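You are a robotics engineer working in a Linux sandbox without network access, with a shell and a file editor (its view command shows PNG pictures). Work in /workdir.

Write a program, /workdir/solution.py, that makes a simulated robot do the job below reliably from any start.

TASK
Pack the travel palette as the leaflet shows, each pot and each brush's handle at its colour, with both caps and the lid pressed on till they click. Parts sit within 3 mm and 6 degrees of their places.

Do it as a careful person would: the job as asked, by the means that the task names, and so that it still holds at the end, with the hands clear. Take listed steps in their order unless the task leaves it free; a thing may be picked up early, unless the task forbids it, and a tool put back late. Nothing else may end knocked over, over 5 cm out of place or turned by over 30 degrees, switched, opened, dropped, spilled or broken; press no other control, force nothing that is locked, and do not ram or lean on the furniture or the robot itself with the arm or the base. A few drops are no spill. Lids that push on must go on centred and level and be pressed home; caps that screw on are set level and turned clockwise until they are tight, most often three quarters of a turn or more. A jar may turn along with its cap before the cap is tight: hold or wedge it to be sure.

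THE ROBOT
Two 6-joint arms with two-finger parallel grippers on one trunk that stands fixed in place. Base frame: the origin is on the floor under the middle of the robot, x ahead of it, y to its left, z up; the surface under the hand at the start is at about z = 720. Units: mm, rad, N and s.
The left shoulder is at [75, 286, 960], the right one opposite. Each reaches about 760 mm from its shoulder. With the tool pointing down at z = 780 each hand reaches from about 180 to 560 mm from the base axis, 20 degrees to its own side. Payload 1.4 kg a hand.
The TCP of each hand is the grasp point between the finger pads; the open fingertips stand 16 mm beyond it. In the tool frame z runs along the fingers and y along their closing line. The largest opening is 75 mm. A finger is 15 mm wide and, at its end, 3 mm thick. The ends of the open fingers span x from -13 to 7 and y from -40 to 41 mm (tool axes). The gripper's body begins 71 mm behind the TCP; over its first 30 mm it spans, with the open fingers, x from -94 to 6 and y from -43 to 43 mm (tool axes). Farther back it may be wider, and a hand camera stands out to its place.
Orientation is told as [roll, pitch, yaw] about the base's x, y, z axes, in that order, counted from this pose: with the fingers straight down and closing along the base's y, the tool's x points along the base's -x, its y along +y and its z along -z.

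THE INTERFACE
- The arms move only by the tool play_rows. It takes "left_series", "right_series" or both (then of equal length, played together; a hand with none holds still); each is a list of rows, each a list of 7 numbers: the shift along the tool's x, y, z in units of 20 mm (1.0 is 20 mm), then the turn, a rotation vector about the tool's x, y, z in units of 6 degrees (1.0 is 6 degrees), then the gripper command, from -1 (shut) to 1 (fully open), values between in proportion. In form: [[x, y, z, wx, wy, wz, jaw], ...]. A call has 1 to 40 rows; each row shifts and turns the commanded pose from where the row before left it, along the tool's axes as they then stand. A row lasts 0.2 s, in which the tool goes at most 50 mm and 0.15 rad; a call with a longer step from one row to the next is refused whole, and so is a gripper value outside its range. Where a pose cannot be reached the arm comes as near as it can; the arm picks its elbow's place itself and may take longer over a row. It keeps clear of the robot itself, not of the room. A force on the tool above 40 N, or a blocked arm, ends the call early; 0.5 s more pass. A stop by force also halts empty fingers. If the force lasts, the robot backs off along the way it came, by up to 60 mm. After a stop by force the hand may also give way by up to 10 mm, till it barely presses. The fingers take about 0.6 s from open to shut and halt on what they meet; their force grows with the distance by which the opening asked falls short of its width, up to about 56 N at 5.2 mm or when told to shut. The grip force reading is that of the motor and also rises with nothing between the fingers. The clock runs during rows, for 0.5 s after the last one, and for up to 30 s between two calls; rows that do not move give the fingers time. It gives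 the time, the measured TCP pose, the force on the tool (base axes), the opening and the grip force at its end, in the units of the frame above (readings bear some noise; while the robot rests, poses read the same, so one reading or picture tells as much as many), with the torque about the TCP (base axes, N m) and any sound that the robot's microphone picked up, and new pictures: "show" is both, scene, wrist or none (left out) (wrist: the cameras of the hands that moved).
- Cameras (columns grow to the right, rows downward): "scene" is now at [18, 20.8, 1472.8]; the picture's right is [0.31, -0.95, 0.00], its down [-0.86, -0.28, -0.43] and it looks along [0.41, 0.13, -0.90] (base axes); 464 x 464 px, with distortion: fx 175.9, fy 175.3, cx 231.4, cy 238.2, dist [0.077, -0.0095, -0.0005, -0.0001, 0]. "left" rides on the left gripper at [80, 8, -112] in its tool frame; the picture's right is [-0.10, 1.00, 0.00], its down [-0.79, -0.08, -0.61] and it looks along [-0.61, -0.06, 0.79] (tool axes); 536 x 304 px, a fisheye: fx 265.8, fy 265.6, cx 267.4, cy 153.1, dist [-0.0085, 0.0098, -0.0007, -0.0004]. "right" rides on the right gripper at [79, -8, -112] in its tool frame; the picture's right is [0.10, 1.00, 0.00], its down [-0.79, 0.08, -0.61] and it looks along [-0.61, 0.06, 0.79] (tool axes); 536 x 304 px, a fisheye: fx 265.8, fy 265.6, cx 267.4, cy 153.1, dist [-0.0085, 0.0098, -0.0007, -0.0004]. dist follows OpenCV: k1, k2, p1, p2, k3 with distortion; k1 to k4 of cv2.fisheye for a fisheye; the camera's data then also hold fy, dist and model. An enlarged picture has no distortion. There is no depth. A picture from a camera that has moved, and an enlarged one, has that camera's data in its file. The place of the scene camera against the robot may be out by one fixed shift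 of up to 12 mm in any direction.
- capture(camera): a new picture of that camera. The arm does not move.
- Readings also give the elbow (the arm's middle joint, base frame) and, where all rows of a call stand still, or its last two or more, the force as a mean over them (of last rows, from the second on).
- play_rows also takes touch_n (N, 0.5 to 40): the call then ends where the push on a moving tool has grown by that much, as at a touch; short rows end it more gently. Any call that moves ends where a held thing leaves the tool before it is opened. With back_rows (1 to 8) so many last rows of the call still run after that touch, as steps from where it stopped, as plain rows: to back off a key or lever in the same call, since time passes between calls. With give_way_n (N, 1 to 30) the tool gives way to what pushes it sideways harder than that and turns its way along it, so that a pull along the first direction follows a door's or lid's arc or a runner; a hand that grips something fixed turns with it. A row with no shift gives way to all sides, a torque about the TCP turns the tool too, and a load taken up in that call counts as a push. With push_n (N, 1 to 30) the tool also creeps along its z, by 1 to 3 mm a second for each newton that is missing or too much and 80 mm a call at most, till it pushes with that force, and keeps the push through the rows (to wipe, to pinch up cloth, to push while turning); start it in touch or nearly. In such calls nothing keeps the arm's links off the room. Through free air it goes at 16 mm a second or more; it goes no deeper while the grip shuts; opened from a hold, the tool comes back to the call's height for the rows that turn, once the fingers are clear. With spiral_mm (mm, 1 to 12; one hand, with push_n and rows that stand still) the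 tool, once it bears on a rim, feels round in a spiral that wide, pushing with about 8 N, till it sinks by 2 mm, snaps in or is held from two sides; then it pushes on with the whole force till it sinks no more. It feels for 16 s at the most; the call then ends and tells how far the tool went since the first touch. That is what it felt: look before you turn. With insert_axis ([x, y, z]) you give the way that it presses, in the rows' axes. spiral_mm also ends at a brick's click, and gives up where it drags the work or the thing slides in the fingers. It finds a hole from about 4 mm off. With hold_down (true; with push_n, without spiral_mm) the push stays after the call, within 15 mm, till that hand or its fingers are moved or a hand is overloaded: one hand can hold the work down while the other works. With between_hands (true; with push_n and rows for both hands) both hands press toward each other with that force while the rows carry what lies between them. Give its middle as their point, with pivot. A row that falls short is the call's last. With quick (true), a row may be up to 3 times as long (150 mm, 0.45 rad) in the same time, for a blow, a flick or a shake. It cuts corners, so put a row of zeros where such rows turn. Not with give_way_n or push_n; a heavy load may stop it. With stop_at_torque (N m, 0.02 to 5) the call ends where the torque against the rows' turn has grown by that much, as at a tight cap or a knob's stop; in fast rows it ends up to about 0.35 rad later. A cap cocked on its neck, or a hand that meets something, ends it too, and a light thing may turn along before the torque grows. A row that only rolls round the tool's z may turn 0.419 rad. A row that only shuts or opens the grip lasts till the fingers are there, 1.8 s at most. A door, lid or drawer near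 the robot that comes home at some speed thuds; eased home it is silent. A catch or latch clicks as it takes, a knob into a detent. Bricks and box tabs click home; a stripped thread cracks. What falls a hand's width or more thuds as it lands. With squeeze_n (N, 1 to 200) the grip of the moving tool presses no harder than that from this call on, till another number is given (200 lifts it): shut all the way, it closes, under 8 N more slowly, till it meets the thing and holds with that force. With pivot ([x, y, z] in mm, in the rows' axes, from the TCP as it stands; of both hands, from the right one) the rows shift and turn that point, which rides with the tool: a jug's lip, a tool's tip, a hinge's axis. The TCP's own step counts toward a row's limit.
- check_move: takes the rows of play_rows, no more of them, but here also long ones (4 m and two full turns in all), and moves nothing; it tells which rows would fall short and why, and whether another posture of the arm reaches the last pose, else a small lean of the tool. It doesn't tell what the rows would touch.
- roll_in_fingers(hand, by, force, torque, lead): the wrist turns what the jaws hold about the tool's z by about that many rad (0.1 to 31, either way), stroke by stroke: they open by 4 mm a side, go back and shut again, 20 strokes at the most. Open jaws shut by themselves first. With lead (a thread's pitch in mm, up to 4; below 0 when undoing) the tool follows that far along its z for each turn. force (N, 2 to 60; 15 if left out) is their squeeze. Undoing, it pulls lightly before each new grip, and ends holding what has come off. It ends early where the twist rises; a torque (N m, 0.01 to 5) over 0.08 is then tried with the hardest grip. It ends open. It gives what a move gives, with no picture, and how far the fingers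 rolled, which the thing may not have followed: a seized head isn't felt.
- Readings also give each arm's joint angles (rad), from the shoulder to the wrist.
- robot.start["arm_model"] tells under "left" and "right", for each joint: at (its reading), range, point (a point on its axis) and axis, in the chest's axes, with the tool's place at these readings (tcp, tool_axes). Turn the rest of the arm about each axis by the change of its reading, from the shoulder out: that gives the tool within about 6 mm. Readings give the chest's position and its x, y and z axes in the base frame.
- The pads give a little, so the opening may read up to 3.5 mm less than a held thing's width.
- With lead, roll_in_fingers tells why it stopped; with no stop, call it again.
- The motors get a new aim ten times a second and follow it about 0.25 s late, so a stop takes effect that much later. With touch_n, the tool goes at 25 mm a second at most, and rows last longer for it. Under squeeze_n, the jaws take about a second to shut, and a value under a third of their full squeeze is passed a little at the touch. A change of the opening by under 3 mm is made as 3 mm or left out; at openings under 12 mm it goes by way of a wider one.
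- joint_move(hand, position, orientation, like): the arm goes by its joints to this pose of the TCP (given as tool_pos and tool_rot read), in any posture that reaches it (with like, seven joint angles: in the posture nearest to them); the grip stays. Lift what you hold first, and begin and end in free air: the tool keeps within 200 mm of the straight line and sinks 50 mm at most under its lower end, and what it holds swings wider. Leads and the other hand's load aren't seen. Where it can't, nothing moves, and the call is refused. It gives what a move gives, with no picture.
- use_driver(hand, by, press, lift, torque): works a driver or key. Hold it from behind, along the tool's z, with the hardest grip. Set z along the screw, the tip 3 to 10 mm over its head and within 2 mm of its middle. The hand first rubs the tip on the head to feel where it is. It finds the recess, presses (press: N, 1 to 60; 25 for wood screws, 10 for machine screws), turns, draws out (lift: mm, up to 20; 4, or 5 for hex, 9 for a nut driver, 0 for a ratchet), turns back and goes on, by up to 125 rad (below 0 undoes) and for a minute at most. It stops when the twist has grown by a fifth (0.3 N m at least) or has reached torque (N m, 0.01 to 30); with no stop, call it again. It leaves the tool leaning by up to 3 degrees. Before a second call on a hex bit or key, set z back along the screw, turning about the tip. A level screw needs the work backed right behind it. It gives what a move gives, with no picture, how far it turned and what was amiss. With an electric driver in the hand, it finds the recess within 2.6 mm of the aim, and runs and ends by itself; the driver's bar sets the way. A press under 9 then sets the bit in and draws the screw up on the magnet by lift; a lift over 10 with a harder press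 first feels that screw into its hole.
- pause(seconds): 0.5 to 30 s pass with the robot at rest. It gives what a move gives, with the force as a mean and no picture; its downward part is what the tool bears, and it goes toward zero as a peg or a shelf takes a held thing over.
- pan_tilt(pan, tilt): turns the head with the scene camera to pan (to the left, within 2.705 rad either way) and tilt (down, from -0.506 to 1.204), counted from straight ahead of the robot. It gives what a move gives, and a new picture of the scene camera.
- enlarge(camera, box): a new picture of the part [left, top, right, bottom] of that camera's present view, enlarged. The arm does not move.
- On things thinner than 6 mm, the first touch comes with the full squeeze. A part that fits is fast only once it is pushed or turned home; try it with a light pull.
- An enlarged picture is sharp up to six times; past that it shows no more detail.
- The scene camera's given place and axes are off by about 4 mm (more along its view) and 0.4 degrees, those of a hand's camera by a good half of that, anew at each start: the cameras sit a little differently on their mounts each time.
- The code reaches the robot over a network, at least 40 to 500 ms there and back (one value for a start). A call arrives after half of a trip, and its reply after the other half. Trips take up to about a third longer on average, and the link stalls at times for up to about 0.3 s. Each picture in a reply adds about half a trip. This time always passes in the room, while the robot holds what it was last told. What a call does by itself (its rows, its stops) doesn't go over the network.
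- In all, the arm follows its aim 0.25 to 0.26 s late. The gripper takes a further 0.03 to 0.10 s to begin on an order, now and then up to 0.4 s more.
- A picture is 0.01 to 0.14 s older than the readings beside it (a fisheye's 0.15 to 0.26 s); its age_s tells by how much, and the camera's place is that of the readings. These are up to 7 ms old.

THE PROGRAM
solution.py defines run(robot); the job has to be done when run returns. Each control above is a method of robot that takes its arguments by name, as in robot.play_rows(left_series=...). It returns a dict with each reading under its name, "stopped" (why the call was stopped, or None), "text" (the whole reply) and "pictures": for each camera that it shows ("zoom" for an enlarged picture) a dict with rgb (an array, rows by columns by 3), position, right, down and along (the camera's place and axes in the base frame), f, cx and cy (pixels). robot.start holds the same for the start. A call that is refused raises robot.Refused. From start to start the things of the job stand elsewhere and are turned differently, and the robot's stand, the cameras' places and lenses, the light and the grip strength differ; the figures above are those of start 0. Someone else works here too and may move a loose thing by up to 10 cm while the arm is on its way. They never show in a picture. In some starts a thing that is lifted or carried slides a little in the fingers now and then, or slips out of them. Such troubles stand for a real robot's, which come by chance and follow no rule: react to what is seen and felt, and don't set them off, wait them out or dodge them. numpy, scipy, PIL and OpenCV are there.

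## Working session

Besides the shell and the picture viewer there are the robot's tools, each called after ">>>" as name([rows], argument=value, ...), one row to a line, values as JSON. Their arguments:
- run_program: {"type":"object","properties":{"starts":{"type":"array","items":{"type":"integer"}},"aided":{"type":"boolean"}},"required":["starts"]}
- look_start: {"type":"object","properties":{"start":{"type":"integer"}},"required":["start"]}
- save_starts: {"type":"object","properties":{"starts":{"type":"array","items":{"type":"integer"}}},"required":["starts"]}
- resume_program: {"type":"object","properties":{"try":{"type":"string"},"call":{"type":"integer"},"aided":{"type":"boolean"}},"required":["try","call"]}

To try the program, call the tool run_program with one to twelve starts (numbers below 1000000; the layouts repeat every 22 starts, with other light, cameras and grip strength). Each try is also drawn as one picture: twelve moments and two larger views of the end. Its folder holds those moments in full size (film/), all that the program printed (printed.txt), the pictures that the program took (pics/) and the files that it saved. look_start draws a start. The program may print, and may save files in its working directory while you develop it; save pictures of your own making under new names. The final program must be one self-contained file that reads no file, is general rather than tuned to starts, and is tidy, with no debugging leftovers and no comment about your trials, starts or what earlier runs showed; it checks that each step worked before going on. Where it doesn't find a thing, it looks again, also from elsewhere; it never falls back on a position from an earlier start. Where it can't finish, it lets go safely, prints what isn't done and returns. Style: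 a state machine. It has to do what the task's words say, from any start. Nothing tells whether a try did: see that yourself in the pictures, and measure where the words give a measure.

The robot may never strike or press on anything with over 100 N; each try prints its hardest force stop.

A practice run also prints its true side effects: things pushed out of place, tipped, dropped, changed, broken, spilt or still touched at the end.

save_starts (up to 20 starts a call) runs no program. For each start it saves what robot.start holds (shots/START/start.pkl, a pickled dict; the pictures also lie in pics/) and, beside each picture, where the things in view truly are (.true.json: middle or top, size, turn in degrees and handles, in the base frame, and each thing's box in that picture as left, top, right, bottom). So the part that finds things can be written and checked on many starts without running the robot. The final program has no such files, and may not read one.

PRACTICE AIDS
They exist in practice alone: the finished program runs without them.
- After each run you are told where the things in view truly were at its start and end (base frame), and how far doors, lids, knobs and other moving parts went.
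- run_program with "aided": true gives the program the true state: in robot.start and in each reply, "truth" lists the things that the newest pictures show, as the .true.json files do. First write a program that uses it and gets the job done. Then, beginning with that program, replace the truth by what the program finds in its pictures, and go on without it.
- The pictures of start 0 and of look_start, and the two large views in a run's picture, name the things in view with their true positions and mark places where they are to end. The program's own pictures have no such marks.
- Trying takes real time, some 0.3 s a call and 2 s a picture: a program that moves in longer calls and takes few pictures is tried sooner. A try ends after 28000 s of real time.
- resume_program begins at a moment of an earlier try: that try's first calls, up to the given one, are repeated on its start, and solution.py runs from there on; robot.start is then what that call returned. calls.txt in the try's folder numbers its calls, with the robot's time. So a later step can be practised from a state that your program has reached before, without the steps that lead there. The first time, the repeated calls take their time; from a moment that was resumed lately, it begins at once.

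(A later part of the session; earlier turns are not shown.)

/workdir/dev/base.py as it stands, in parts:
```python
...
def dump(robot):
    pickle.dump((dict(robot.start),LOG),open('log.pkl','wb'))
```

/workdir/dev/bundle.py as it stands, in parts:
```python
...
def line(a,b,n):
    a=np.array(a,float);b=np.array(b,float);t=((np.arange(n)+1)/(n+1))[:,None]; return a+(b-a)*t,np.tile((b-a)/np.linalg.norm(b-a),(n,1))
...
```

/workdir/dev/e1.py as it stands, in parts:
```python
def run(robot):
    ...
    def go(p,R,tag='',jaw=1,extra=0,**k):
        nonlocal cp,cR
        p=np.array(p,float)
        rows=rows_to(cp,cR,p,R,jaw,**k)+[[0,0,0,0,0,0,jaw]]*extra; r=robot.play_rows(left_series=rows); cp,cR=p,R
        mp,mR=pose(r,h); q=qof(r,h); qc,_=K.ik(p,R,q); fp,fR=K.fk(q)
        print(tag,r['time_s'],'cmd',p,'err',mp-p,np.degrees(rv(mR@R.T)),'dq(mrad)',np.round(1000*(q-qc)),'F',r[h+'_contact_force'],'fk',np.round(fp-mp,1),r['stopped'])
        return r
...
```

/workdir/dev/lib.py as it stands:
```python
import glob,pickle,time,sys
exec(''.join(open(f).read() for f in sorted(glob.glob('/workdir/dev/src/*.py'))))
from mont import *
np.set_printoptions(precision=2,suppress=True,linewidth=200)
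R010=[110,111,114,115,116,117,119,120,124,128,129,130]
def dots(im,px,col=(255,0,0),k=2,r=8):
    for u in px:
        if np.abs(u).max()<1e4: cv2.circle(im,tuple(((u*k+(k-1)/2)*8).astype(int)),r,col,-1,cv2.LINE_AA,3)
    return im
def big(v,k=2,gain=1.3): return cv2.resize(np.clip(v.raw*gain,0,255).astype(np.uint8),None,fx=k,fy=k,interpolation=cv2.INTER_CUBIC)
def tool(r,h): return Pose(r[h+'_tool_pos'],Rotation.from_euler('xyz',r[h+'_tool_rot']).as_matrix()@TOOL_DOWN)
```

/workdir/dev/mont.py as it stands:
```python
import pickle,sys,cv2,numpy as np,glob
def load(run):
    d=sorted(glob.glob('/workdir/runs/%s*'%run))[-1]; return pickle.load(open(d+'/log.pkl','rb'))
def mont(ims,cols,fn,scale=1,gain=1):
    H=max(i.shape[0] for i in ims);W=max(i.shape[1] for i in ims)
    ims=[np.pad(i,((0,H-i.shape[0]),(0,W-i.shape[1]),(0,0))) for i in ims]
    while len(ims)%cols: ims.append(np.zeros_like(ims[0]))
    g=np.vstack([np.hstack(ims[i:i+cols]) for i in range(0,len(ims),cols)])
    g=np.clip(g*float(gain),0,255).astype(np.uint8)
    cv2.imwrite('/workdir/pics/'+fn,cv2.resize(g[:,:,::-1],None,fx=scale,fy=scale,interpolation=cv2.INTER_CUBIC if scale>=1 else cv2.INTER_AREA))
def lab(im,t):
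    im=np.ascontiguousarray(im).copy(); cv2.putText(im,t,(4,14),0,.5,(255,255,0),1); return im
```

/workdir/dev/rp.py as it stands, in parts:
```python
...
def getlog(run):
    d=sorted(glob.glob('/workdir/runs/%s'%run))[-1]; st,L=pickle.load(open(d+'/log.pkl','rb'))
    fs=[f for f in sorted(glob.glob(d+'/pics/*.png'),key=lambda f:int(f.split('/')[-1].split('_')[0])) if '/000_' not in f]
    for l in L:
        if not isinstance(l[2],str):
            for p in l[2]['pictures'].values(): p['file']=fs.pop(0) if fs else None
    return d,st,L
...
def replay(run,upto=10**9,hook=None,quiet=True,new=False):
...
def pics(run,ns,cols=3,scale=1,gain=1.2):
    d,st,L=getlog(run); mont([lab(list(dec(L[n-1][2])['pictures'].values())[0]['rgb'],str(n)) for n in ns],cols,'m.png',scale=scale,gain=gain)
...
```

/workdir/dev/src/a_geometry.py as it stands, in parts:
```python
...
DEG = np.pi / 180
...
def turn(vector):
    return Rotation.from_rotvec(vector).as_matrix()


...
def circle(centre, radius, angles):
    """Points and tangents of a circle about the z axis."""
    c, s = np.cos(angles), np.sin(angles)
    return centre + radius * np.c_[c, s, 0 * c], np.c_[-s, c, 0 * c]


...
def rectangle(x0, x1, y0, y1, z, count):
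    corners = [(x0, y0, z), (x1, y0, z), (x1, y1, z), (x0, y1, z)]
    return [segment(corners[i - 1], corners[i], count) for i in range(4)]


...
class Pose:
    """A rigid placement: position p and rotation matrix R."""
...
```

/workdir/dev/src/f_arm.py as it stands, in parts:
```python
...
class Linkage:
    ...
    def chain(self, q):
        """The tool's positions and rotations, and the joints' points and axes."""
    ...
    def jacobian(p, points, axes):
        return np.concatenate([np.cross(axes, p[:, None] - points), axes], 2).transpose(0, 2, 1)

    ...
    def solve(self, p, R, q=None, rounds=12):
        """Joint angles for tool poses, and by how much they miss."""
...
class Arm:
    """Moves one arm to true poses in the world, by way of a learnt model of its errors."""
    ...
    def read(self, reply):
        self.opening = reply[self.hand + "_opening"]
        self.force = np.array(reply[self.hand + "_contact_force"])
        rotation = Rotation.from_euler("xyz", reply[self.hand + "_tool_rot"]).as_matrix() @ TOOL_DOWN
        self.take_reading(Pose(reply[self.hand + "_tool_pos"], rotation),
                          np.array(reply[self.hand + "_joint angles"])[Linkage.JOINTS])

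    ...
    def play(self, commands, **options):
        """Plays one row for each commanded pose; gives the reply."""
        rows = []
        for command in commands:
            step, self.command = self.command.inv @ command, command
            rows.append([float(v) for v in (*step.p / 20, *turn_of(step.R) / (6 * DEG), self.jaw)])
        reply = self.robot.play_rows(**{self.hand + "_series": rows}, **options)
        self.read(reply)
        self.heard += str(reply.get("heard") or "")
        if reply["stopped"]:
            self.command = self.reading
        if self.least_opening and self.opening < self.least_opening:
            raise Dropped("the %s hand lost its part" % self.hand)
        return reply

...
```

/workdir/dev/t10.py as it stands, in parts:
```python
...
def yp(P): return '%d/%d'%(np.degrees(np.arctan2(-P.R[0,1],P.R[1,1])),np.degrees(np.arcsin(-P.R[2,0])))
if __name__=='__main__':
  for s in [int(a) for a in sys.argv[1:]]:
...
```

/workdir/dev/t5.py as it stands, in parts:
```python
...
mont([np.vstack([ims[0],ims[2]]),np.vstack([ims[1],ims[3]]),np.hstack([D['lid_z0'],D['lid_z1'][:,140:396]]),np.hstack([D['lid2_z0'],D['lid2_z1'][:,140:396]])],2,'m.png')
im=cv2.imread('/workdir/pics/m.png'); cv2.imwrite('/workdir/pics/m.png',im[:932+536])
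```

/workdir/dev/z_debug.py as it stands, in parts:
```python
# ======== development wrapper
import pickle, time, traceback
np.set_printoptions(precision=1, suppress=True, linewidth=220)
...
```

>>> run_program(starts=[0,1,4,5,7,8,10,13,19,20], aided=true)

```text
start 0: the program ran to its end; ended at 1039 s after 671 calls; force stops 0; side effects: none; picture: runs/013_start0/film.png
truly, at the start (base frame, mm): cobalt blue pot middle [410.0, -177.0, 745.0], turned -118.0 degrees; lamp black pot middle [595.0, -232.0, 747.0], turned -90.0 degrees; sap green pot middle [465.0, -232.0, 747.0], turned -90.0 degrees; cadmium red pot middle [530.0, -165.0, 747.0], turned -90.0 degrees; titanium white pot middle [400.0, -232.0, 745.0], turned -90.0 degrees; burnt sienna pot middle [465.0, -165.0, 747.0], turned -90.0 degrees; raw sienna pot middle [673.0, -202.0, 738.0], turned -172.0 degrees; lemon yellow pot middle [540.0, -239.0, 747.0], turned -73.0 degrees; short flat brush middle [458.0, -66.0, 749.0], turned -90.0 degrees; fan blender brush middle [457.0, -19.0, 749.0], turned -90.0 degrees; sable brush middle [458.0, -111.0, 749.0], turned -90.0 degrees; blue pot cap middle [292.0, -166.0, 732.0], turned 1.0 degrees; white pot cap middle [307.0, -237.0, 735.0], turned 139.0 degrees; travel palette lid middle [465.0, 495.0, 753.0], turned 0.0 degrees; palette tray middle [465.0, 180.0, 742.0], turned -90.0 degrees; palette board middle [465.0, 180.0, 735.0], turned -90.0 degrees
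truly, at the end (base frame, mm): cobalt blue pot middle [542.0, 303.0, 749.0], turned -81.0 degrees; lamp black pot middle [543.0, 249.0, 751.0], turned -30.0 degrees; sap green pot middle [543.0, 196.0, 751.0], turned -17.0 degrees; cadmium red pot middle [542.0, 142.0, 751.0], turned 17.0 degrees; titanium white pot middle [393.0, 302.0, 749.0], turned 17.0 degrees; burnt sienna pot middle [393.0, 249.0, 751.0], turned -42.0 degrees; raw sienna pot middle [393.0, 196.0, 751.0], turned -137.0 degrees; lemon yellow pot middle [393.0, 142.0, 751.0], turned -25.0 degrees; short flat brush middle [461.0, 96.0, 748.0], turned -90.0 degrees; fan blender brush middle [465.0, 69.0, 748.0], turned -90.0 degrees; sable brush middle [468.0, 42.0, 748.0], turned -90.0 degrees; blue pot cap middle [542.0, 303.0, 764.0], turned 120.0 degrees; white pot cap middle [393.0, 302.0, 764.0], turned 175.0 degrees; travel palette lid middle [467.0, 181.0, 771.0], turned -90.0 degrees
END calls 671 time 1038 cpu 41 packed 14

start 1: the program ran to its end; ended at 566 s after 382 calls; force stops 0; side effects: none; picture: runs/013_start1/film.png
truly, at the start (base frame, mm): cobalt blue pot middle [350.0, -265.0, 745.0], turned -90.0 degrees; lamp black pot middle [545.0, -332.0, 747.0], turned -90.0 degrees; sap green pot middle [415.0, -332.0, 747.0], turned -90.0 degrees; cadmium red pot middle [480.0, -265.0, 747.0], turned -90.0 degrees; titanium white pot middle [350.0, -332.0, 745.0], turned -90.0 degrees; burnt sienna pot middle [415.0, -265.0, 747.0], turned -90.0 degrees; raw sienna pot middle [569.0, -278.0, 747.0], turned -173.0 degrees; lemon yellow pot middle [480.0, -332.0, 747.0], turned -90.0 degrees; short flat brush middle [408.0, -166.0, 749.0],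 turned -90.0 degrees; fan blender brush middle [407.0, -119.0, 749.0], turned -90.0 degrees; sable brush middle [408.0, -211.0, 749.0], turned -90.0 degrees; blue pot cap middle [285.0, -265.0, 735.0], turned -90.0 degrees; white pot cap middle [241.0, -346.0, 732.0], turned -152.0 degrees; travel palette lid middle [389.0, 436.0, 752.0], turned -4.0 degrees; palette tray middle [415.0, 80.0, 742.0], turned -90.0 degrees; palette board middle [415.0, 80.0, 735.0], turned -90.0 degrees
truly, at the end (base frame, mm): cobalt blue pot middle [490.0, 203.0, 749.0], turned -90.0 degrees; lamp black pot middle [491.0, 149.0, 751.0], turned -54.0 degrees; sap green pot middle [491.0, 94.0, 751.0], turned -78.0 degrees; cadmium red pot middle [491.0, 41.0, 751.0], turned -54.0 degrees; titanium white pot middle [339.0, 202.0, 749.0], turned -31.0 degrees; burnt sienna pot middle [341.0, 150.0, 751.0], turned -66.0 degrees; raw sienna pot middle [341.0, 95.0, 751.0], turned -136.0 degrees; lemon yellow pot middle [340.0, 40.0, 751.0], turned -42.0 degrees; short flat brush middle [408.0, -166.0, 749.0], turned -90.0 degrees; fan blender brush middle [407.0, -119.0, 749.0], turned -90.0 degrees; sable brush middle [408.0, -211.0, 749.0], turned -90.0 degrees; blue pot cap middle [285.0, -265.0, 735.0], turned -90.0 degrees; white pot cap middle [241.0, -346.0, 732.0], turned -152.0 degrees; travel palette lid middle [389.0, 436.0, 752.0], turned -4.0 degrees; folded blue t-shirt middle [434.0, -564.0, 749.0], turned -89.0 degrees; folded blue t-shirt middle [451.0, -559.0, 729.0], turned -91.0 degrees
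Trouble in seat: the titanium white pot stays 11 mm above its place
Trouble in survey: the right arm falls short of its aim
Trouble in survey: the right arm falls short of its aim
Trouble in survey: the right arm falls short of its aim
Trouble in survey: the right arm falls short of its aim
Trouble in survey: the right arm falls short of its aim
END calls 382 time 566 cpu 26 packed 7

start 4: the program ran to its end; ended at 562 s after 367 calls; force stops 0; side effects: none; picture: runs/013_start4/film.png
truly, at the start (base frame, mm): cobalt blue pot middle [450.0, -115.0, 745.0], turned -90.0 degrees; lamp black pot middle [645.0, -182.0, 747.0], turned -90.0 degrees; sap green pot middle [515.0, -182.0, 747.0], turned -90.0 degrees; cadmium red pot middle [580.0, -115.0, 747.0], turned -90.0 degrees; titanium white pot middle [467.0, -196.0, 745.0], turned 86.0 degrees; burnt sienna pot middle [515.0, -115.0, 747.0], turned -90.0 degrees; raw sienna pot middle [714.0, -85.0, 738.0], turned -163.0 degrees; lemon yellow pot middle [580.0, -182.0, 747.0], turned -90.0 degrees; short flat brush middle [508.0, -16.0, 749.0], turned -90.0 degrees; fan blender brush middle [507.0, 31.0, 749.0], turned -90.0 degrees; sable brush middle [508.0, -61.0, 749.0], turned -90.0 degrees; blue pot cap middle [366.0, -99.0, 735.0], turned 30.0 degrees; white pot cap middle [355.0, -205.0, 732.0], turned -13.0 degrees; travel palette lid middle [515.0, 545.0, 753.0], turned 0.0 degrees; palette tray middle [515.0, 230.0, 742.0], turned -90.0 degrees; palette board middle [515.0, 230.0, 735.0], turned -90.0 degrees
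truly, at the end (base frame, mm): cobalt blue pot middle [591.0, 352.0, 749.0], turned -78.0 degrees; lamp black pot middle [590.0, 298.0, 751.0], turned 7.0 degrees; sap green pot middle [591.0, 244.0, 751.0], turned -17.0 degrees; cadmium red pot middle [590.0, 191.0, 751.0], turned 5.0 degrees; titanium white pot middle [467.0, -196.0, 745.0], turned 86.0 degrees; burnt sienna pot middle [515.0, -115.0, 747.0], turned -90.0 degrees; raw sienna pot middle [714.0, -85.0, 738.0], turned -163.0 degrees; lemon yellow pot middle [439.0, 191.0, 751.0], turned 31.0 degrees; short flat brush middle [508.0, -16.0, 749.0], turned -90.0 degrees; fan blender brush middle [507.0, 31.0, 749.0], turned -90.0 degrees; sable brush middle [508.0, -61.0, 749.0], turned -90.0 degrees; blue pot cap middle [366.0, -99.0, 735.0], turned 30.0 degrees; white pot cap middle [354.0, -205.0, 732.0], turned -12.0 degrees; travel palette lid middle [515.0, 545.0, 753.0], turned 0.0 degrees; blue painting t-shirt middle [842.0, -107.0, 764.0], its own corners (two of the hem, then the upper outer ends) [[748.0, -115.0, 723.0], [852.0, -89.0, 722.0], [761.0, -236.0, 732.0], [773.0, -48.0, 721.0]], the middle of its top edge [952.0, -139.0, 725.0], 12% lying open; travel palette leaflet middle [813.0, 212.0, 853.0], turned -86.0 degrees
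Trouble in grasp: the raw sienna pot isn't between the fingers
Trouble in grasp: the raw sienna pot isn't between the fingers
Trouble in grasp: the raw sienna pot isn't between the fingers
Trouble in grasp: the raw sienna pot isn't between the fingers
Trouble in grasp: the raw sienna pot isn't between the fingers
Trouble in grasp: the raw sienna pot isn't between the fingers
END calls 367 time 561 cpu 45 packed 5

start 5: the program ran to its end; ended at 195 s after 157 calls; force stops 0; side effects: none; picture: runs/013_start5/film.png
truly, at the start (base frame, mm): cobalt blue pot middle [347.0, -278.0, 745.0], turned 93.0 degrees; lamp black pot middle [626.0, -354.0, 737.0], turned 84.0 degrees; sap green pot middle [415.0, -332.0, 747.0], turned -90.0 degrees; cadmium red pot middle [480.0, -265.0, 747.0], turned -90.0 degrees; titanium white pot middle [350.0, -332.0, 745.0], turned -90.0 degrees; burnt sienna pot middle [415.0, -265.0, 747.0], turned -90.0 degrees; raw sienna pot middle [617.0, -264.0, 738.0], turned -120.0 degrees; lemon yellow pot middle [480.0, -332.0, 747.0], turned -90.0 degrees; short flat brush middle [408.0, -166.0, 749.0], turned -90.0 degrees; fan blender brush middle [407.0, -119.0, 749.0], turned -90.0 degrees; sable brush middle [408.0, -211.0, 749.0], turned -90.0 degrees; blue pot cap middle [266.0, -242.0, 735.0], turned 147.0 degrees; white pot cap middle [285.0, -332.0, 735.0], turned -90.0 degrees; travel palette lid middle [415.0, 395.0, 753.0], turned 0.0 degrees; palette tray middle [415.0, 80.0, 742.0], turned -90.0 degrees; palette board middle [415.0, 80.0, 735.0], turned -90.0 degrees
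truly, at the end (base frame, mm): cobalt blue pot middle [347.0, -278.0, 745.0], turned 93.0 degrees; lamp black pot middle [275.0, 11.0, 746.0], turned -120.0 degrees; sap green pot middle [491.0, 96.0, 751.0], turned -54.0 degrees; cadmium red pot middle [491.0, 41.0, 751.0], turned -54.0 degrees; titanium white pot middle [350.0, -332.0, 745.0], turned -90.0 degrees; burnt sienna pot middle [415.0, -265.0, 747.0], turned -90.0 degrees; raw sienna pot middle [617.0, -264.0, 738.0], turned -120.0 degrees; lemon yellow pot middle [480.0, -332.0, 747.0], turned -90.0 degrees; short flat brush middle [408.0, -166.0, 749.0], turned -90.0 degrees; fan blender brush middle [407.0, -119.0, 749.0], turned -90.0 degrees; sable brush middle [408.0, -211.0, 749.0], turned -90.0 degrees; blue pot cap middle [266.0, -242.0, 735.0], turned 147.0 degrees; white pot cap middle [285.0, -332.0, 735.0], turned -90.0 degrees; travel palette lid middle [415.0, 395.0, 753.0], turned 0.0 degrees; palette board middle [415.0, 80.0, 735.0], turned -90.0 degrees; palette tray middle [415.0, 80.0, 742.0], turned -90.0 degrees
Trouble in approach: the right arm falls short of its aim
Trouble in survey: the right arm falls short of its aim
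Trouble in survey: the right arm falls short of its aim
Trouble in survey: the right arm falls short of its aim
Trouble in survey: the right arm falls short of its aim
Trouble in survey: the right arm falls short of its aim
END calls 157 time 195 cpu 15 packed 2

start 7: the program ran to its end; ended at 349 s after 163 calls; force stops 0; side effects: none; picture: runs/013_start7/film.png
truly, at the start (base frame, mm): cobalt blue pot middle [350.0, -65.0, 745.0], turned -90.0 degrees; lamp black pot middle [545.0, -132.0, 747.0], turned -90.0 degrees; sap green pot middle [415.0, -132.0, 747.0], turned -90.0 degrees; cadmium red pot middle [480.0, -65.0, 747.0], turned -90.0 degrees; titanium white pot middle [350.0, -132.0, 745.0], turned -90.0 degrees; burnt sienna pot middle [415.0, -65.0, 747.0], turned -90.0 degrees; raw sienna pot middle [560.0, -46.0, 747.0], turned -37.0 degrees; lemon yellow pot middle [480.0, -132.0, 747.0], turned -90.0 degrees; short flat brush middle [407.0, 34.0, 749.0], turned -90.0 degrees; fan blender brush middle [407.0, 81.0, 749.0], turned -90.0 degrees; sable brush middle [408.0, -11.0, 749.0], turned -90.0 degrees; blue pot cap middle [267.0, -30.0, 735.0], turned -136.0 degrees; white pot cap middle [263.0, -159.0, 733.0], turned -88.0 degrees; travel palette lid middle [415.0, 595.0, 753.0], turned 0.0 degrees; palette tray middle [415.0, 280.0, 742.0], turned -90.0 degrees; palette board middle [415.0, 280.0, 735.0], turned -90.0 degrees
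truly, at the end (base frame, mm): cobalt blue pot middle [350.0, -65.0, 745.0], turned -90.0 degrees; lamp black pot middle [545.0, -132.0, 747.0], turned -90.0 degrees; sap green pot middle [491.0, 294.0, 751.0], turned -42.0 degrees; cadmium red pot middle [490.0, 241.0, 751.0], turned -20.0 degrees; titanium white pot middle [350.0, -132.0, 745.0], turned -90.0 degrees; burnt sienna pot middle [415.0, -65.0, 747.0], turned -90.0 degrees; raw sienna pot middle [560.0, -46.0, 747.0], turned -37.0 degrees; lemon yellow pot middle [480.0, -132.0, 747.0], turned -90.0 degrees; short flat brush middle [407.0, 34.0, 749.0], turned -90.0 degrees; fan blender brush middle [407.0, 81.0, 749.0], turned -90.0 degrees; sable brush middle [408.0, -11.0, 749.0], turned -90.0 degrees; blue pot cap middle [267.0, -30.0, 735.0], turned -136.0 degrees; white pot cap middle [263.0, -160.0, 733.0], turned -88.0 degrees; travel palette lid middle [415.0, 595.0, 753.0], turned 0.0 degrees; palette board middle [415.0, 280.0, 735.0], turned -90.0 degrees; palette tray middle [415.0, 280.0, 742.0], turned -90.0 degrees
Trouble in calibrate: the right hand couldn't find its bearings
Trouble in calibrate: the right hand couldn't find its bearings
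Trouble in calibrate: the right hand couldn't find its bearings
Trouble in calibrate: the right hand couldn't find its bearings
Trouble in calibrate: the right hand couldn't find its bearings
Trouble in calibrate: the right hand couldn't find its bearings
END calls 163 time 348 cpu 43 packed 2

start 8: the program ran to its end; ended at 948 s after 588 calls; force stops 0; side effects: none; picture: runs/013_start8/film.png
truly, at the start (base frame, mm): cobalt blue pot middle [400.0, -65.0, 745.0], turned -90.0 degrees; lamp black pot middle [595.0, -132.0, 747.0], turned -90.0 degrees; sap green pot middle [465.0, -132.0, 747.0], turned -90.0 degrees; cadmium red pot middle [530.0, -65.0, 747.0], turned -90.0 degrees; titanium white pot middle [400.0, -132.0, 745.0], turned -90.0 degrees; burnt sienna pot middle [465.0, -65.0, 747.0], turned -90.0 degrees; raw sienna pot middle [622.0, -40.0, 747.0], turned -165.0 degrees; lemon yellow pot middle [530.0, -132.0, 747.0], turned -90.0 degrees; short flat brush middle [458.0, 34.0, 749.0], turned -90.0 degrees; fan blender brush middle [457.0, 81.0, 749.0], turned -90.0 degrees; sable brush middle [458.0, -11.0, 749.0], turned -90.0 degrees; blue pot cap middle [315.0, -67.0, 735.0], turned 119.0 degrees; white pot cap middle [349.0, -143.0, 735.0], turned -9.0 degrees; travel palette lid middle [465.0, 595.0, 753.0], turned 0.0 degrees; palette tray middle [465.0, 280.0, 742.0], turned -90.0 degrees; palette board middle [465.0, 280.0, 735.0], turned -90.0 degrees
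truly, at the end (base frame, mm): cobalt blue pot middle [523.0, 399.0, 749.0], turned -40.0 degrees; lamp black pot middle [526.0, 346.0, 751.0], turned -15.0 degrees; sap green pot middle [529.0, 292.0, 751.0], turned -39.0 degrees; cadmium red pot middle [532.0, 238.0, 751.0], turned 123.0 degrees; titanium white pot middle [374.0, 393.0, 749.0], turned 21.0 degrees; burnt sienna pot middle [377.0, 339.0, 751.0], turned -51.0 degrees; raw sienna pot middle [378.0, 284.0, 751.0], turned -90.0 degrees; lemon yellow pot middle [382.0, 231.0, 751.0], turned -3.0 degrees; short flat brush middle [461.0, 189.0, 748.0], turned -87.0 degrees; fan blender brush middle [461.0, 163.0, 748.0], turned -87.0 degrees; sable brush middle [461.0, 137.0, 748.0], turned -87.0 degrees; blue pot cap middle [523.0, 399.0, 765.0], turned -174.0 degrees; white pot cap middle [374.0, 393.0, 764.0], turned 66.0 degrees; travel palette lid middle [454.0, 274.0, 772.0], turned -88.0 degrees
Trouble in seat: the cadmium red pot stays 13 mm above its place
END calls 588 time 947 cpu 42 packed 14

start 10: the program ran to its end; ended at 655 s after 408 calls; force stops 0; side effects: none; picture: runs/013_start10/film.png
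truly, at the start (base frame, mm): cobalt blue pot middle [424.0, -259.0, 745.0], turned 54.0 degrees; lamp black pot middle [645.0, -332.0, 747.0], turned -90.0 degrees; sap green pot middle [515.0, -332.0, 747.0], turned -90.0 degrees; cadmium red pot middle [579.0, -251.0, 747.0], turned 79.0 degrees; titanium white pot middle [462.0, -342.0, 745.0], turned -122.0 degrees; burnt sienna pot middle [515.0, -265.0, 747.0], turned -90.0 degrees; raw sienna pot middle [720.0, -243.0, 738.0], turned -87.0 degrees; lemon yellow pot middle [580.0, -332.0, 747.0], turned -90.0 degrees; short flat brush middle [508.0, -166.0, 749.0], turned -90.0 degrees; fan blender brush middle [507.0, -119.0, 749.0], turned -90.0 degrees; sable brush middle [508.0, -211.0, 749.0], turned -90.0 degrees; blue pot cap middle [358.0, -275.0, 735.0], turned -31.0 degrees; white pot cap middle [385.0, -332.0, 735.0], turned -90.0 degrees; travel palette lid middle [515.0, 395.0, 753.0], turned 0.0 degrees; palette tray middle [515.0, 80.0, 742.0], turned -90.0 degrees; palette board middle [515.0, 80.0, 735.0], turned -90.0 degrees
truly, at the end (base frame, mm): cobalt blue pot middle [590.0, 203.0, 749.0], turned 55.0 degrees; lamp black pot middle [590.0, 148.0, 751.0], turned -78.0 degrees; sap green pot middle [590.0, 95.0, 751.0], turned -78.0 degrees; cadmium red pot middle [590.0, 39.0, 751.0], turned -173.0 degrees; titanium white pot middle [462.0, -342.0, 745.0], turned -122.0 degrees; burnt sienna pot middle [515.0, -265.0, 747.0], turned -90.0 degrees; raw sienna pot middle [439.0, 95.0, 751.0], turned -63.0 degrees; lemon yellow pot middle [441.0, 40.0, 751.0], turned -54.0 degrees; short flat brush middle [508.0, -166.0, 749.0], turned -90.0 degrees; fan blender brush middle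 [507.0, -119.0, 749.0], turned -90.0 degrees; sable brush middle [508.0, -211.0, 749.0], turned -90.0 degrees; blue pot cap middle [358.0, -275.0, 735.0], turned -31.0 degrees; white pot cap middle [385.0, -332.0, 735.0], turned -90.0 degrees; travel palette lid middle [515.0, 395.0, 753.0], turned 0.0 degrees; folded blue t-shirt middle [551.0, -559.0, 729.0], turned -91.0 degrees; folded blue t-shirt middle [534.0, -564.0, 749.0], turned -89.0 degrees
Trouble in grasp: the cadmium red pot isn't between the fingers
Trouble in grasp: the burnt sienna pot isn't between the fingers
Trouble in grasp: the burnt sienna pot isn't between the fingers
Trouble in grasp: the burnt sienna pot isn't between the fingers
Trouble in grasp: the burnt sienna pot isn't between the fingers
Trouble in grasp: the burnt sienna pot isn't between the fingers
END calls 408 time 654 cpu 48 packed 6

start 13: the program ran to its end; ended at 681 s after 397 calls; force stops 0; side effects: none; picture: runs/013_start13/film.png
truly, at the start (base frame, mm): cobalt blue pot middle [350.0, -265.0, 745.0], turned -90.0 degrees; lamp black pot middle [534.0, -335.0, 747.0], turned 95.0 degrees; sap green pot middle [415.0, -332.0, 747.0], turned -90.0 degrees; cadmium red pot middle [480.0, -265.0, 747.0], turned -90.0 degrees; titanium white pot middle [350.0, -332.0, 745.0], turned -90.0 degrees; burnt sienna pot middle [415.0, -265.0, 747.0], turned -90.0 degrees; raw sienna pot middle [543.0, -252.0, 747.0], turned -91.0 degrees; lemon yellow pot middle [480.0, -332.0, 747.0], turned -90.0 degrees; short flat brush middle [408.0, -166.0, 749.0], turned -90.0 degrees; fan blender brush middle [407.0, -119.0, 749.0], turned -90.0 degrees; sable brush middle [408.0, -211.0, 749.0],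 turned -90.0 degrees; blue pot cap middle [285.0, -265.0, 735.0], turned -90.0 degrees; white pot cap middle [285.0, -332.0, 735.0], turned -90.0 degrees; travel palette lid middle [415.0, 395.0, 753.0], turned 0.0 degrees; palette tray middle [415.0, 80.0, 742.0], turned -90.0 degrees; palette board middle [415.0, 80.0, 735.0], turned -90.0 degrees
truly, at the end (base frame, mm): cobalt blue pot middle [491.0, 203.0, 749.0], turned -91.0 degrees; lamp black pot middle [490.0, 149.0, 751.0], turned 107.0 degrees; sap green pot middle [490.0, 95.0, 751.0], turned -65.0 degrees; cadmium red pot middle [491.0, 41.0, 751.0], turned -54.0 degrees; titanium white pot middle [340.0, 203.0, 749.0], turned -41.0 degrees; burnt sienna pot middle [341.0, 150.0, 751.0], turned -42.0 degrees; raw sienna pot middle [341.0, 95.0, 751.0], turned -31.0 degrees; lemon yellow pot middle [341.0, 41.0, 751.0], turned -42.0 degrees; short flat brush middle [408.0, -166.0, 749.0], turned -90.0 degrees; fan blender brush middle [407.0, -119.0, 749.0], turned -90.0 degrees; sable brush middle [408.0, -211.0, 749.0], turned -90.0 degrees; blue pot cap middle [285.0, -265.0, 735.0], turned -90.0 degrees; white pot cap middle [285.0, -332.0, 735.0], turned -90.0 degrees; travel palette lid middle [415.0, 395.0, 753.0], turned 0.0 degrees; folded blue t-shirt middle [434.0, -564.0, 749.0], turned -89.0 degrees
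Trouble in verify: the lamp black pot isn't where it was put
Trouble in approach: the lamp black pot isn't where it was
Trouble in approach: the lamp black pot isn't where it was
Trouble in seat: the titanium white pot doesn't show in the fingers
Trouble in choose: there is no way to move the titanium white pot
Trouble in choose: there is no way to move the titanium white pot
END calls 397 time 667 cpu 58 packed 7

start 19: the program ran to its end; ended at 230 s after 166 calls; force stops 0; side effects: none; picture: runs/013_start19/film.png
truly, at the start (base frame, mm): cobalt blue pot middle [400.0, -115.0, 745.0], turned -90.0 degrees; lamp black pot middle [671.0, -191.0, 737.0], turned -93.0 degrees; sap green pot middle [465.0, -182.0, 747.0], turned -90.0 degrees; cadmium red pot middle [536.0, -125.0, 747.0], turned 8.0 degrees; titanium white pot middle [392.0, -183.0, 745.0], turned -164.0 degrees; burnt sienna pot middle [465.0, -115.0, 747.0], turned -90.0 degrees; raw sienna pot middle [661.0, -116.0, 738.0], turned -153.0 degrees; lemon yellow pot middle [530.0, -182.0, 747.0], turned -90.0 degrees; short flat brush middle [458.0, -16.0, 749.0], turned -90.0 degrees; fan blender brush middle [457.0, 31.0, 749.0], turned -90.0 degrees; sable brush middle [458.0, -61.0, 749.0], turned -90.0 degrees; blue pot cap middle [294.0, -110.0, 733.0], turned 90.0 degrees; white pot cap middle [335.0, -182.0, 735.0], turned -90.0 degrees; travel palette lid middle [465.0, 545.0, 753.0], turned 0.0 degrees; folded blue t-shirt middle [484.0, -414.0, 749.0], turned -89.0 degrees; folded blue t-shirt middle [501.0, -409.0, 729.0], turned -91.0 degrees
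truly, at the end (base frame, mm): cobalt blue pot middle [400.0, -115.0, 745.0], turned -90.0 degrees; lamp black pot middle [671.0, -191.0, 737.0], turned -93.0 degrees; sap green pot middle [541.0, 244.0, 751.0], turned -5.0 degrees; cadmium red pot middle [541.0, 190.0, 751.0], turned 116.0 degrees; titanium white pot middle [392.0, -183.0, 745.0], turned -164.0 degrees; burnt sienna pot middle [465.0, -115.0, 747.0], turned -90.0 degrees; raw sienna pot middle [661.0, -116.0, 738.0], turned -153.0 degrees; lemon yellow pot middle [530.0, -182.0, 747.0], turned -90.0 degrees; short flat brush middle [458.0, -16.0, 749.0], turned -90.0 degrees; fan blender brush middle [457.0, 31.0, 749.0], turned -90.0 degrees; sable brush middle [458.0, -61.0, 749.0], turned -90.0 degrees; blue pot cap middle [293.0, -110.0, 733.0], turned 90.0 degrees; white pot cap middle [335.0, -182.0, 735.0], turned -90.0 degrees; travel palette lid middle [465.0, 545.0, 753.0], turned 0.0 degrees
Trouble in choose: the lamp black pot isn't in sight
Trouble in choose: the lamp black pot isn't in sight
Trouble in choose: the lamp black pot isn't in sight
Trouble in choose: the lamp black pot isn't in sight
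Trouble in choose: the lamp black pot isn't in sight
Trouble in choose: the lamp black pot isn't in sight
END calls 166 time 209 cpu 35 packed 2

start 20: the program ran to its end; ended at 500 s after 316 calls; force stops 0; side effects: none; picture: runs/013_start20/film.png
truly, at the start (base frame, mm): cobalt blue pot middle [300.0, -65.0, 745.0], turned -90.0 degrees; lamp black pot middle [507.0, -138.0, 747.0], turned -89.0 degrees; sap green pot middle [365.0, -132.0, 747.0], turned -90.0 degrees; cadmium red pot middle [430.0, -65.0, 747.0], turned -90.0 degrees; titanium white pot middle [300.0, -132.0, 745.0], turned -90.0 degrees; burnt sienna pot middle [365.0, -65.0, 747.0], turned -90.0 degrees; raw sienna pot middle [568.0, -63.0, 737.0], turned 84.0 degrees; lemon yellow pot middle [430.0, -132.0, 747.0], turned -90.0 degrees; short flat brush middle [358.0, 34.0, 749.0], turned -90.0 degrees; fan blender brush middle [357.0, 81.0, 749.0], turned -90.0 degrees; sable brush middle [358.0, -11.0, 749.0], turned -90.0 degrees; blue pot cap middle [195.0, -60.0, 733.0], turned -60.0 degrees; white pot cap middle [235.0, -132.0, 735.0], turned -90.0 degrees; travel palette lid middle [365.0, 595.0, 753.0], turned 0.0 degrees; palette tray middle [365.0, 280.0, 742.0], turned -90.0 degrees; palette board middle [365.0, 280.0, 735.0], turned -90.0 degrees
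truly, at the end (base frame, mm): cobalt blue pot middle [441.0, 402.0, 749.0], turned -66.0 degrees; lamp black pot middle [440.0, 348.0, 751.0], turned 19.0 degrees; sap green pot middle [441.0, 294.0, 751.0], turned -31.0 degrees; cadmium red pot middle [440.0, 241.0, 751.0], turned -6.0 degrees; titanium white pot middle [300.0, -132.0, 745.0], turned -90.0 degrees; burnt sienna pot middle [365.0, -65.0, 747.0], turned -90.0 degrees; raw sienna pot middle [234.0, 42.0, 746.0], turned -37.0 degrees; lemon yellow pot middle [291.0, 241.0, 751.0], turned -6.0 degrees; short flat brush middle [360.0, 34.0, 749.0], turned -91.0 degrees; fan blender brush middle [357.0, 81.0, 749.0], turned -90.0 degrees; sable brush middle [357.0, -11.0, 749.0], turned -90.0 degrees; blue pot cap middle [187.0, -61.0, 731.0], turned -58.0 degrees; white pot cap middle [235.0, -132.0, 735.0], turned -90.0 degrees; travel palette lid middle [365.0, 595.0, 753.0], turned 0.0 degrees; palette board middle [365.0, 280.0, 735.0], turned -90.0 degrees; palette tray middle [365.0, 280.0, 742.0], turned -90.0 degrees
Trouble in carry: the left arm falls short of its aim
Trouble in carry: the right arm falls short of its aim
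Trouble in carry: the left arm falls short of its aim
Trouble in carry: the left arm falls short of its aim
Trouble in approach: the left arm falls short of its aim
Trouble in approach: the left arm falls short of its aim
END calls 316 time 500 cpu 51 packed 5
```

```bash
cd /workdir/dev
cat > a2.py <<'E'
from rp import *
import sys,os
D={}
for d in sorted(glob.glob('/workdir/runs/013_*')):
    run=os.path.basename(d); rec=[]
    def hook(G):
        A=G['Arm']; pl=A.play
        def play(s,commands,**o):
            st=[f.name for f in __import__('traceback').extract_stack() if f.filename=='sol']
            c=commands[-1]
            try: r=pl(s,commands,**o)
            finally:
                qc=s.links.solve(c.p[None],c.R[None],s.q[None])[0][0]; p,R,pt,ax=s.links.chain(s.q[None]); J=s.links.jacobian(p,pt,ax)[0]
                rep=G['FAKE'].L[G['FAKE'].i-1][2]
                rec.append(dict(n=G['FAKE'].i,hand=s.hand,qc=qc,q=s.q.copy(),J=J,F=np.array(rep.get(s.hand+'_mean force',s.force)),M=np.array(rep[s.hand+'_moment']),st=st,rows=len(commands),stop=rep['stopped'],load=s.terms[:,12:18],held=s.least_opening,p=s.reading.p,cp=c.p))
            return r
        A.play=play
    replay(run,hook=hook); D[run]=rec; print(run,len(rec),flush=True)
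pickle.dump(D,open('/tmp/fr.pkl','wb'))
E
time python a2.py
```

```text
013_start0 549
013_start1 307
013_start10 311
013_start13 303
013_start19 114
013_start20 243
013_start4 276
013_start5 125
Still running in the background as job /tmp/bash_jobs.1000/a2a80a753265 (pid 4530).
```

```bash
cd /workdir/dev; free -m | head -2; cat /sys/fs/cgroup/memory.max; sed -i 's/\[:-40\]/[:-4]/' rp.py; cat > a2.py <<'E'
from lib import *
from rp import getlog
import os
class F:
    def __init__(s,st): s.start=st
def records(run):
    d,st,L=getlog(run); arms={h:Arm(F(st),h) for h in('left','right')}; cmd={h:arms[h].command for h in arms}; rec=[]
    for i,(n,k,r) in enumerate(L):
        if n!='play_rows' or isinstance(r,str): continue
        h='left' if 'left_series' in k else 'right'; a=arms[h]; rows=np.array(k[h+'_series'])
        for w in rows: cmd[h]=cmd[h]@Pose(w[:3]*20,turn(w[3:6]*6*DEG))
        a.read(r); c=cmd[h]; qc=a.links.solve(c.p[None],c.R[None],a.q[None])[0][0]; p,R,pt,ax=a.links.chain(a.q[None])
        rec.append(dict(n=i+1,hand=h,qc=qc,q=a.q.copy(),J=a.links.jacobian(p,pt,ax)[0],F=a.force,M=np.array(r[h+'_moment']),rows=len(rows),stop=r['stopped'],p=a.reading.p,R=a.reading.R,cp=c.p,jaw=rows[-1,6],heard=r.get('heard'),t=r['time_s'],qr=np.array(r[h+'_joint angles'])))
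        if r['stopped']: cmd[h]=a.reading
    return rec
if __name__=='__main__':
    D={os.path.basename(d):records(os.path.basename(d)) for d in sorted(glob.glob('/workdir/runs/013_*'))}
    pickle.dump(D,open('/tmp/fr.pkl','wb'))
    import matplotlib; matplotlib.use('Agg'); import matplotlib.pyplot as plt
    fig,ax=plt.subplots(4,6,figsize=(20,11))
    for row,(run,h) in enumerate([('013_start0','left'),('013_start0','right'),('013_start8','left'),('013_start13','right')]):
        R=[r for r in D[run] if r['hand']==h]; q=np.array([r['q'] for r in R]); qc=np.array([r['qc'] for r in R]); dq=np.diff(q,axis=0)*1e3; lag=(qc-q)[1:]*1e3
        for j in range(6):
            ax[row,j].scatter(np.arcsinh(dq[:,j]/2),lag[:,j],s=8,c=np.arange(len(dq))); ax[row,j].set_ylim(-40,40); ax[row,j].grid()
    plt.tight_layout(); plt.savefig('/workdir/pics/m.png',dpi=85)
E
time python a2.py
```

```text
               total        used        free      shared  buff/cache   available
Mem:            3984         276        3808          13          46        3708cat: /sys/fs/cgroup/memory.max: No such file or directory
Traceback (most recent call last):
  File "/workdir/dev/a2.py", line 19, in <module>
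    import matplotlib; matplotlib.use('Agg'); import matplotlib.pyplot as plt
    ^^^^^^^^^^^^^^^^^
ModuleNotFoundError: No module named 'matplotlib'

real	0m9.855s
user	0m9.013s
sys	0m0.142s
```

View /workdir/pics/m.png

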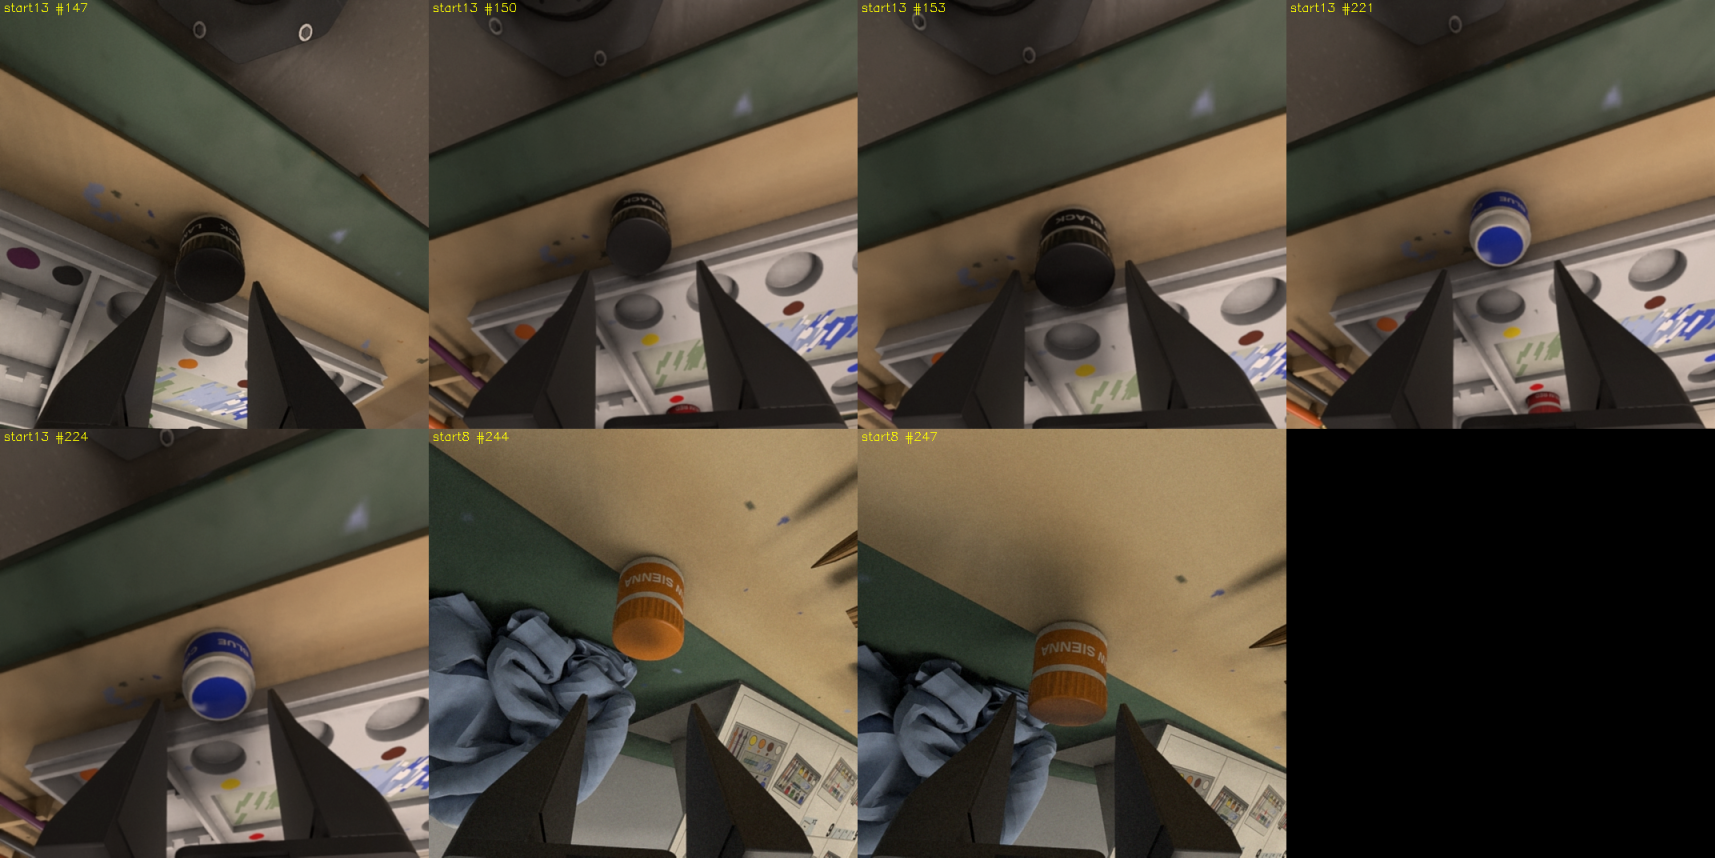

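```bash
cd /workdir/dev; cat >> mont.py <<'E'
def scat(x,y,xl,yl,title='',size=(260,220),cols=None):
    im=np.full((size[1],size[0],3),255,np.uint8); f=lambda a,b:(int((a-xl[0])/(xl[1]-xl[0])*size[0]),int(size[1]-(b-yl[0])/(yl[1]-yl[0])*size[1]))
    st=10**np.floor(np.log10((yl[1]-yl[0])/2))
    for g in np.arange(np.ceil(yl[0]/st)*st,yl[1],st): cv2.line(im,f(xl[0],g),f(xl[1],g),(225,225,225) if abs(g)>1e-9 else (120,120,120))
    cv2.line(im,f(0,yl[0]),f(0,yl[1]),(120,120,120)); cv2.rectangle(im,(0,0),(size[0]-1,size[1]-1),0)
    for i,(a,b) in enumerate(zip(x,y)): cv2.circle(im,f(np.clip(a,*xl),np.clip(b,*yl)),2,(200,0,0) if cols is None else tuple(int(v) for v in cols[i]),-1)
    cv2.putText(im,title,(4,14),0,.45,(0,0,200),1); return im
E
cat > a3.py <<'E'
from mont import *
D=pickle.load(open('/tmp/fr.pkl','rb')); ims=[]
for run,h in [('013_start0','left'),('013_start0','right'),('013_start8','left'),('013_start13','right'),('013_start10','right')]:
    R=[r for r in D[run] if r['hand']==h]; q=np.array([r['q'] for r in R]); qc=np.array([r['qc'] for r in R]); dq=np.diff(q,axis=0)*1e3; lag=(qc-q)[1:]*1e3
    for j in range(6): ims.append(scat(np.arcsinh(dq[:,j]/2),lag[:,j],(-7,7),(-35,35),'%s %s j%d'%(run[9:],h,j)))
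mont(ims,6,'m.png')
E
python a3.py
```

```text
(no output)
```

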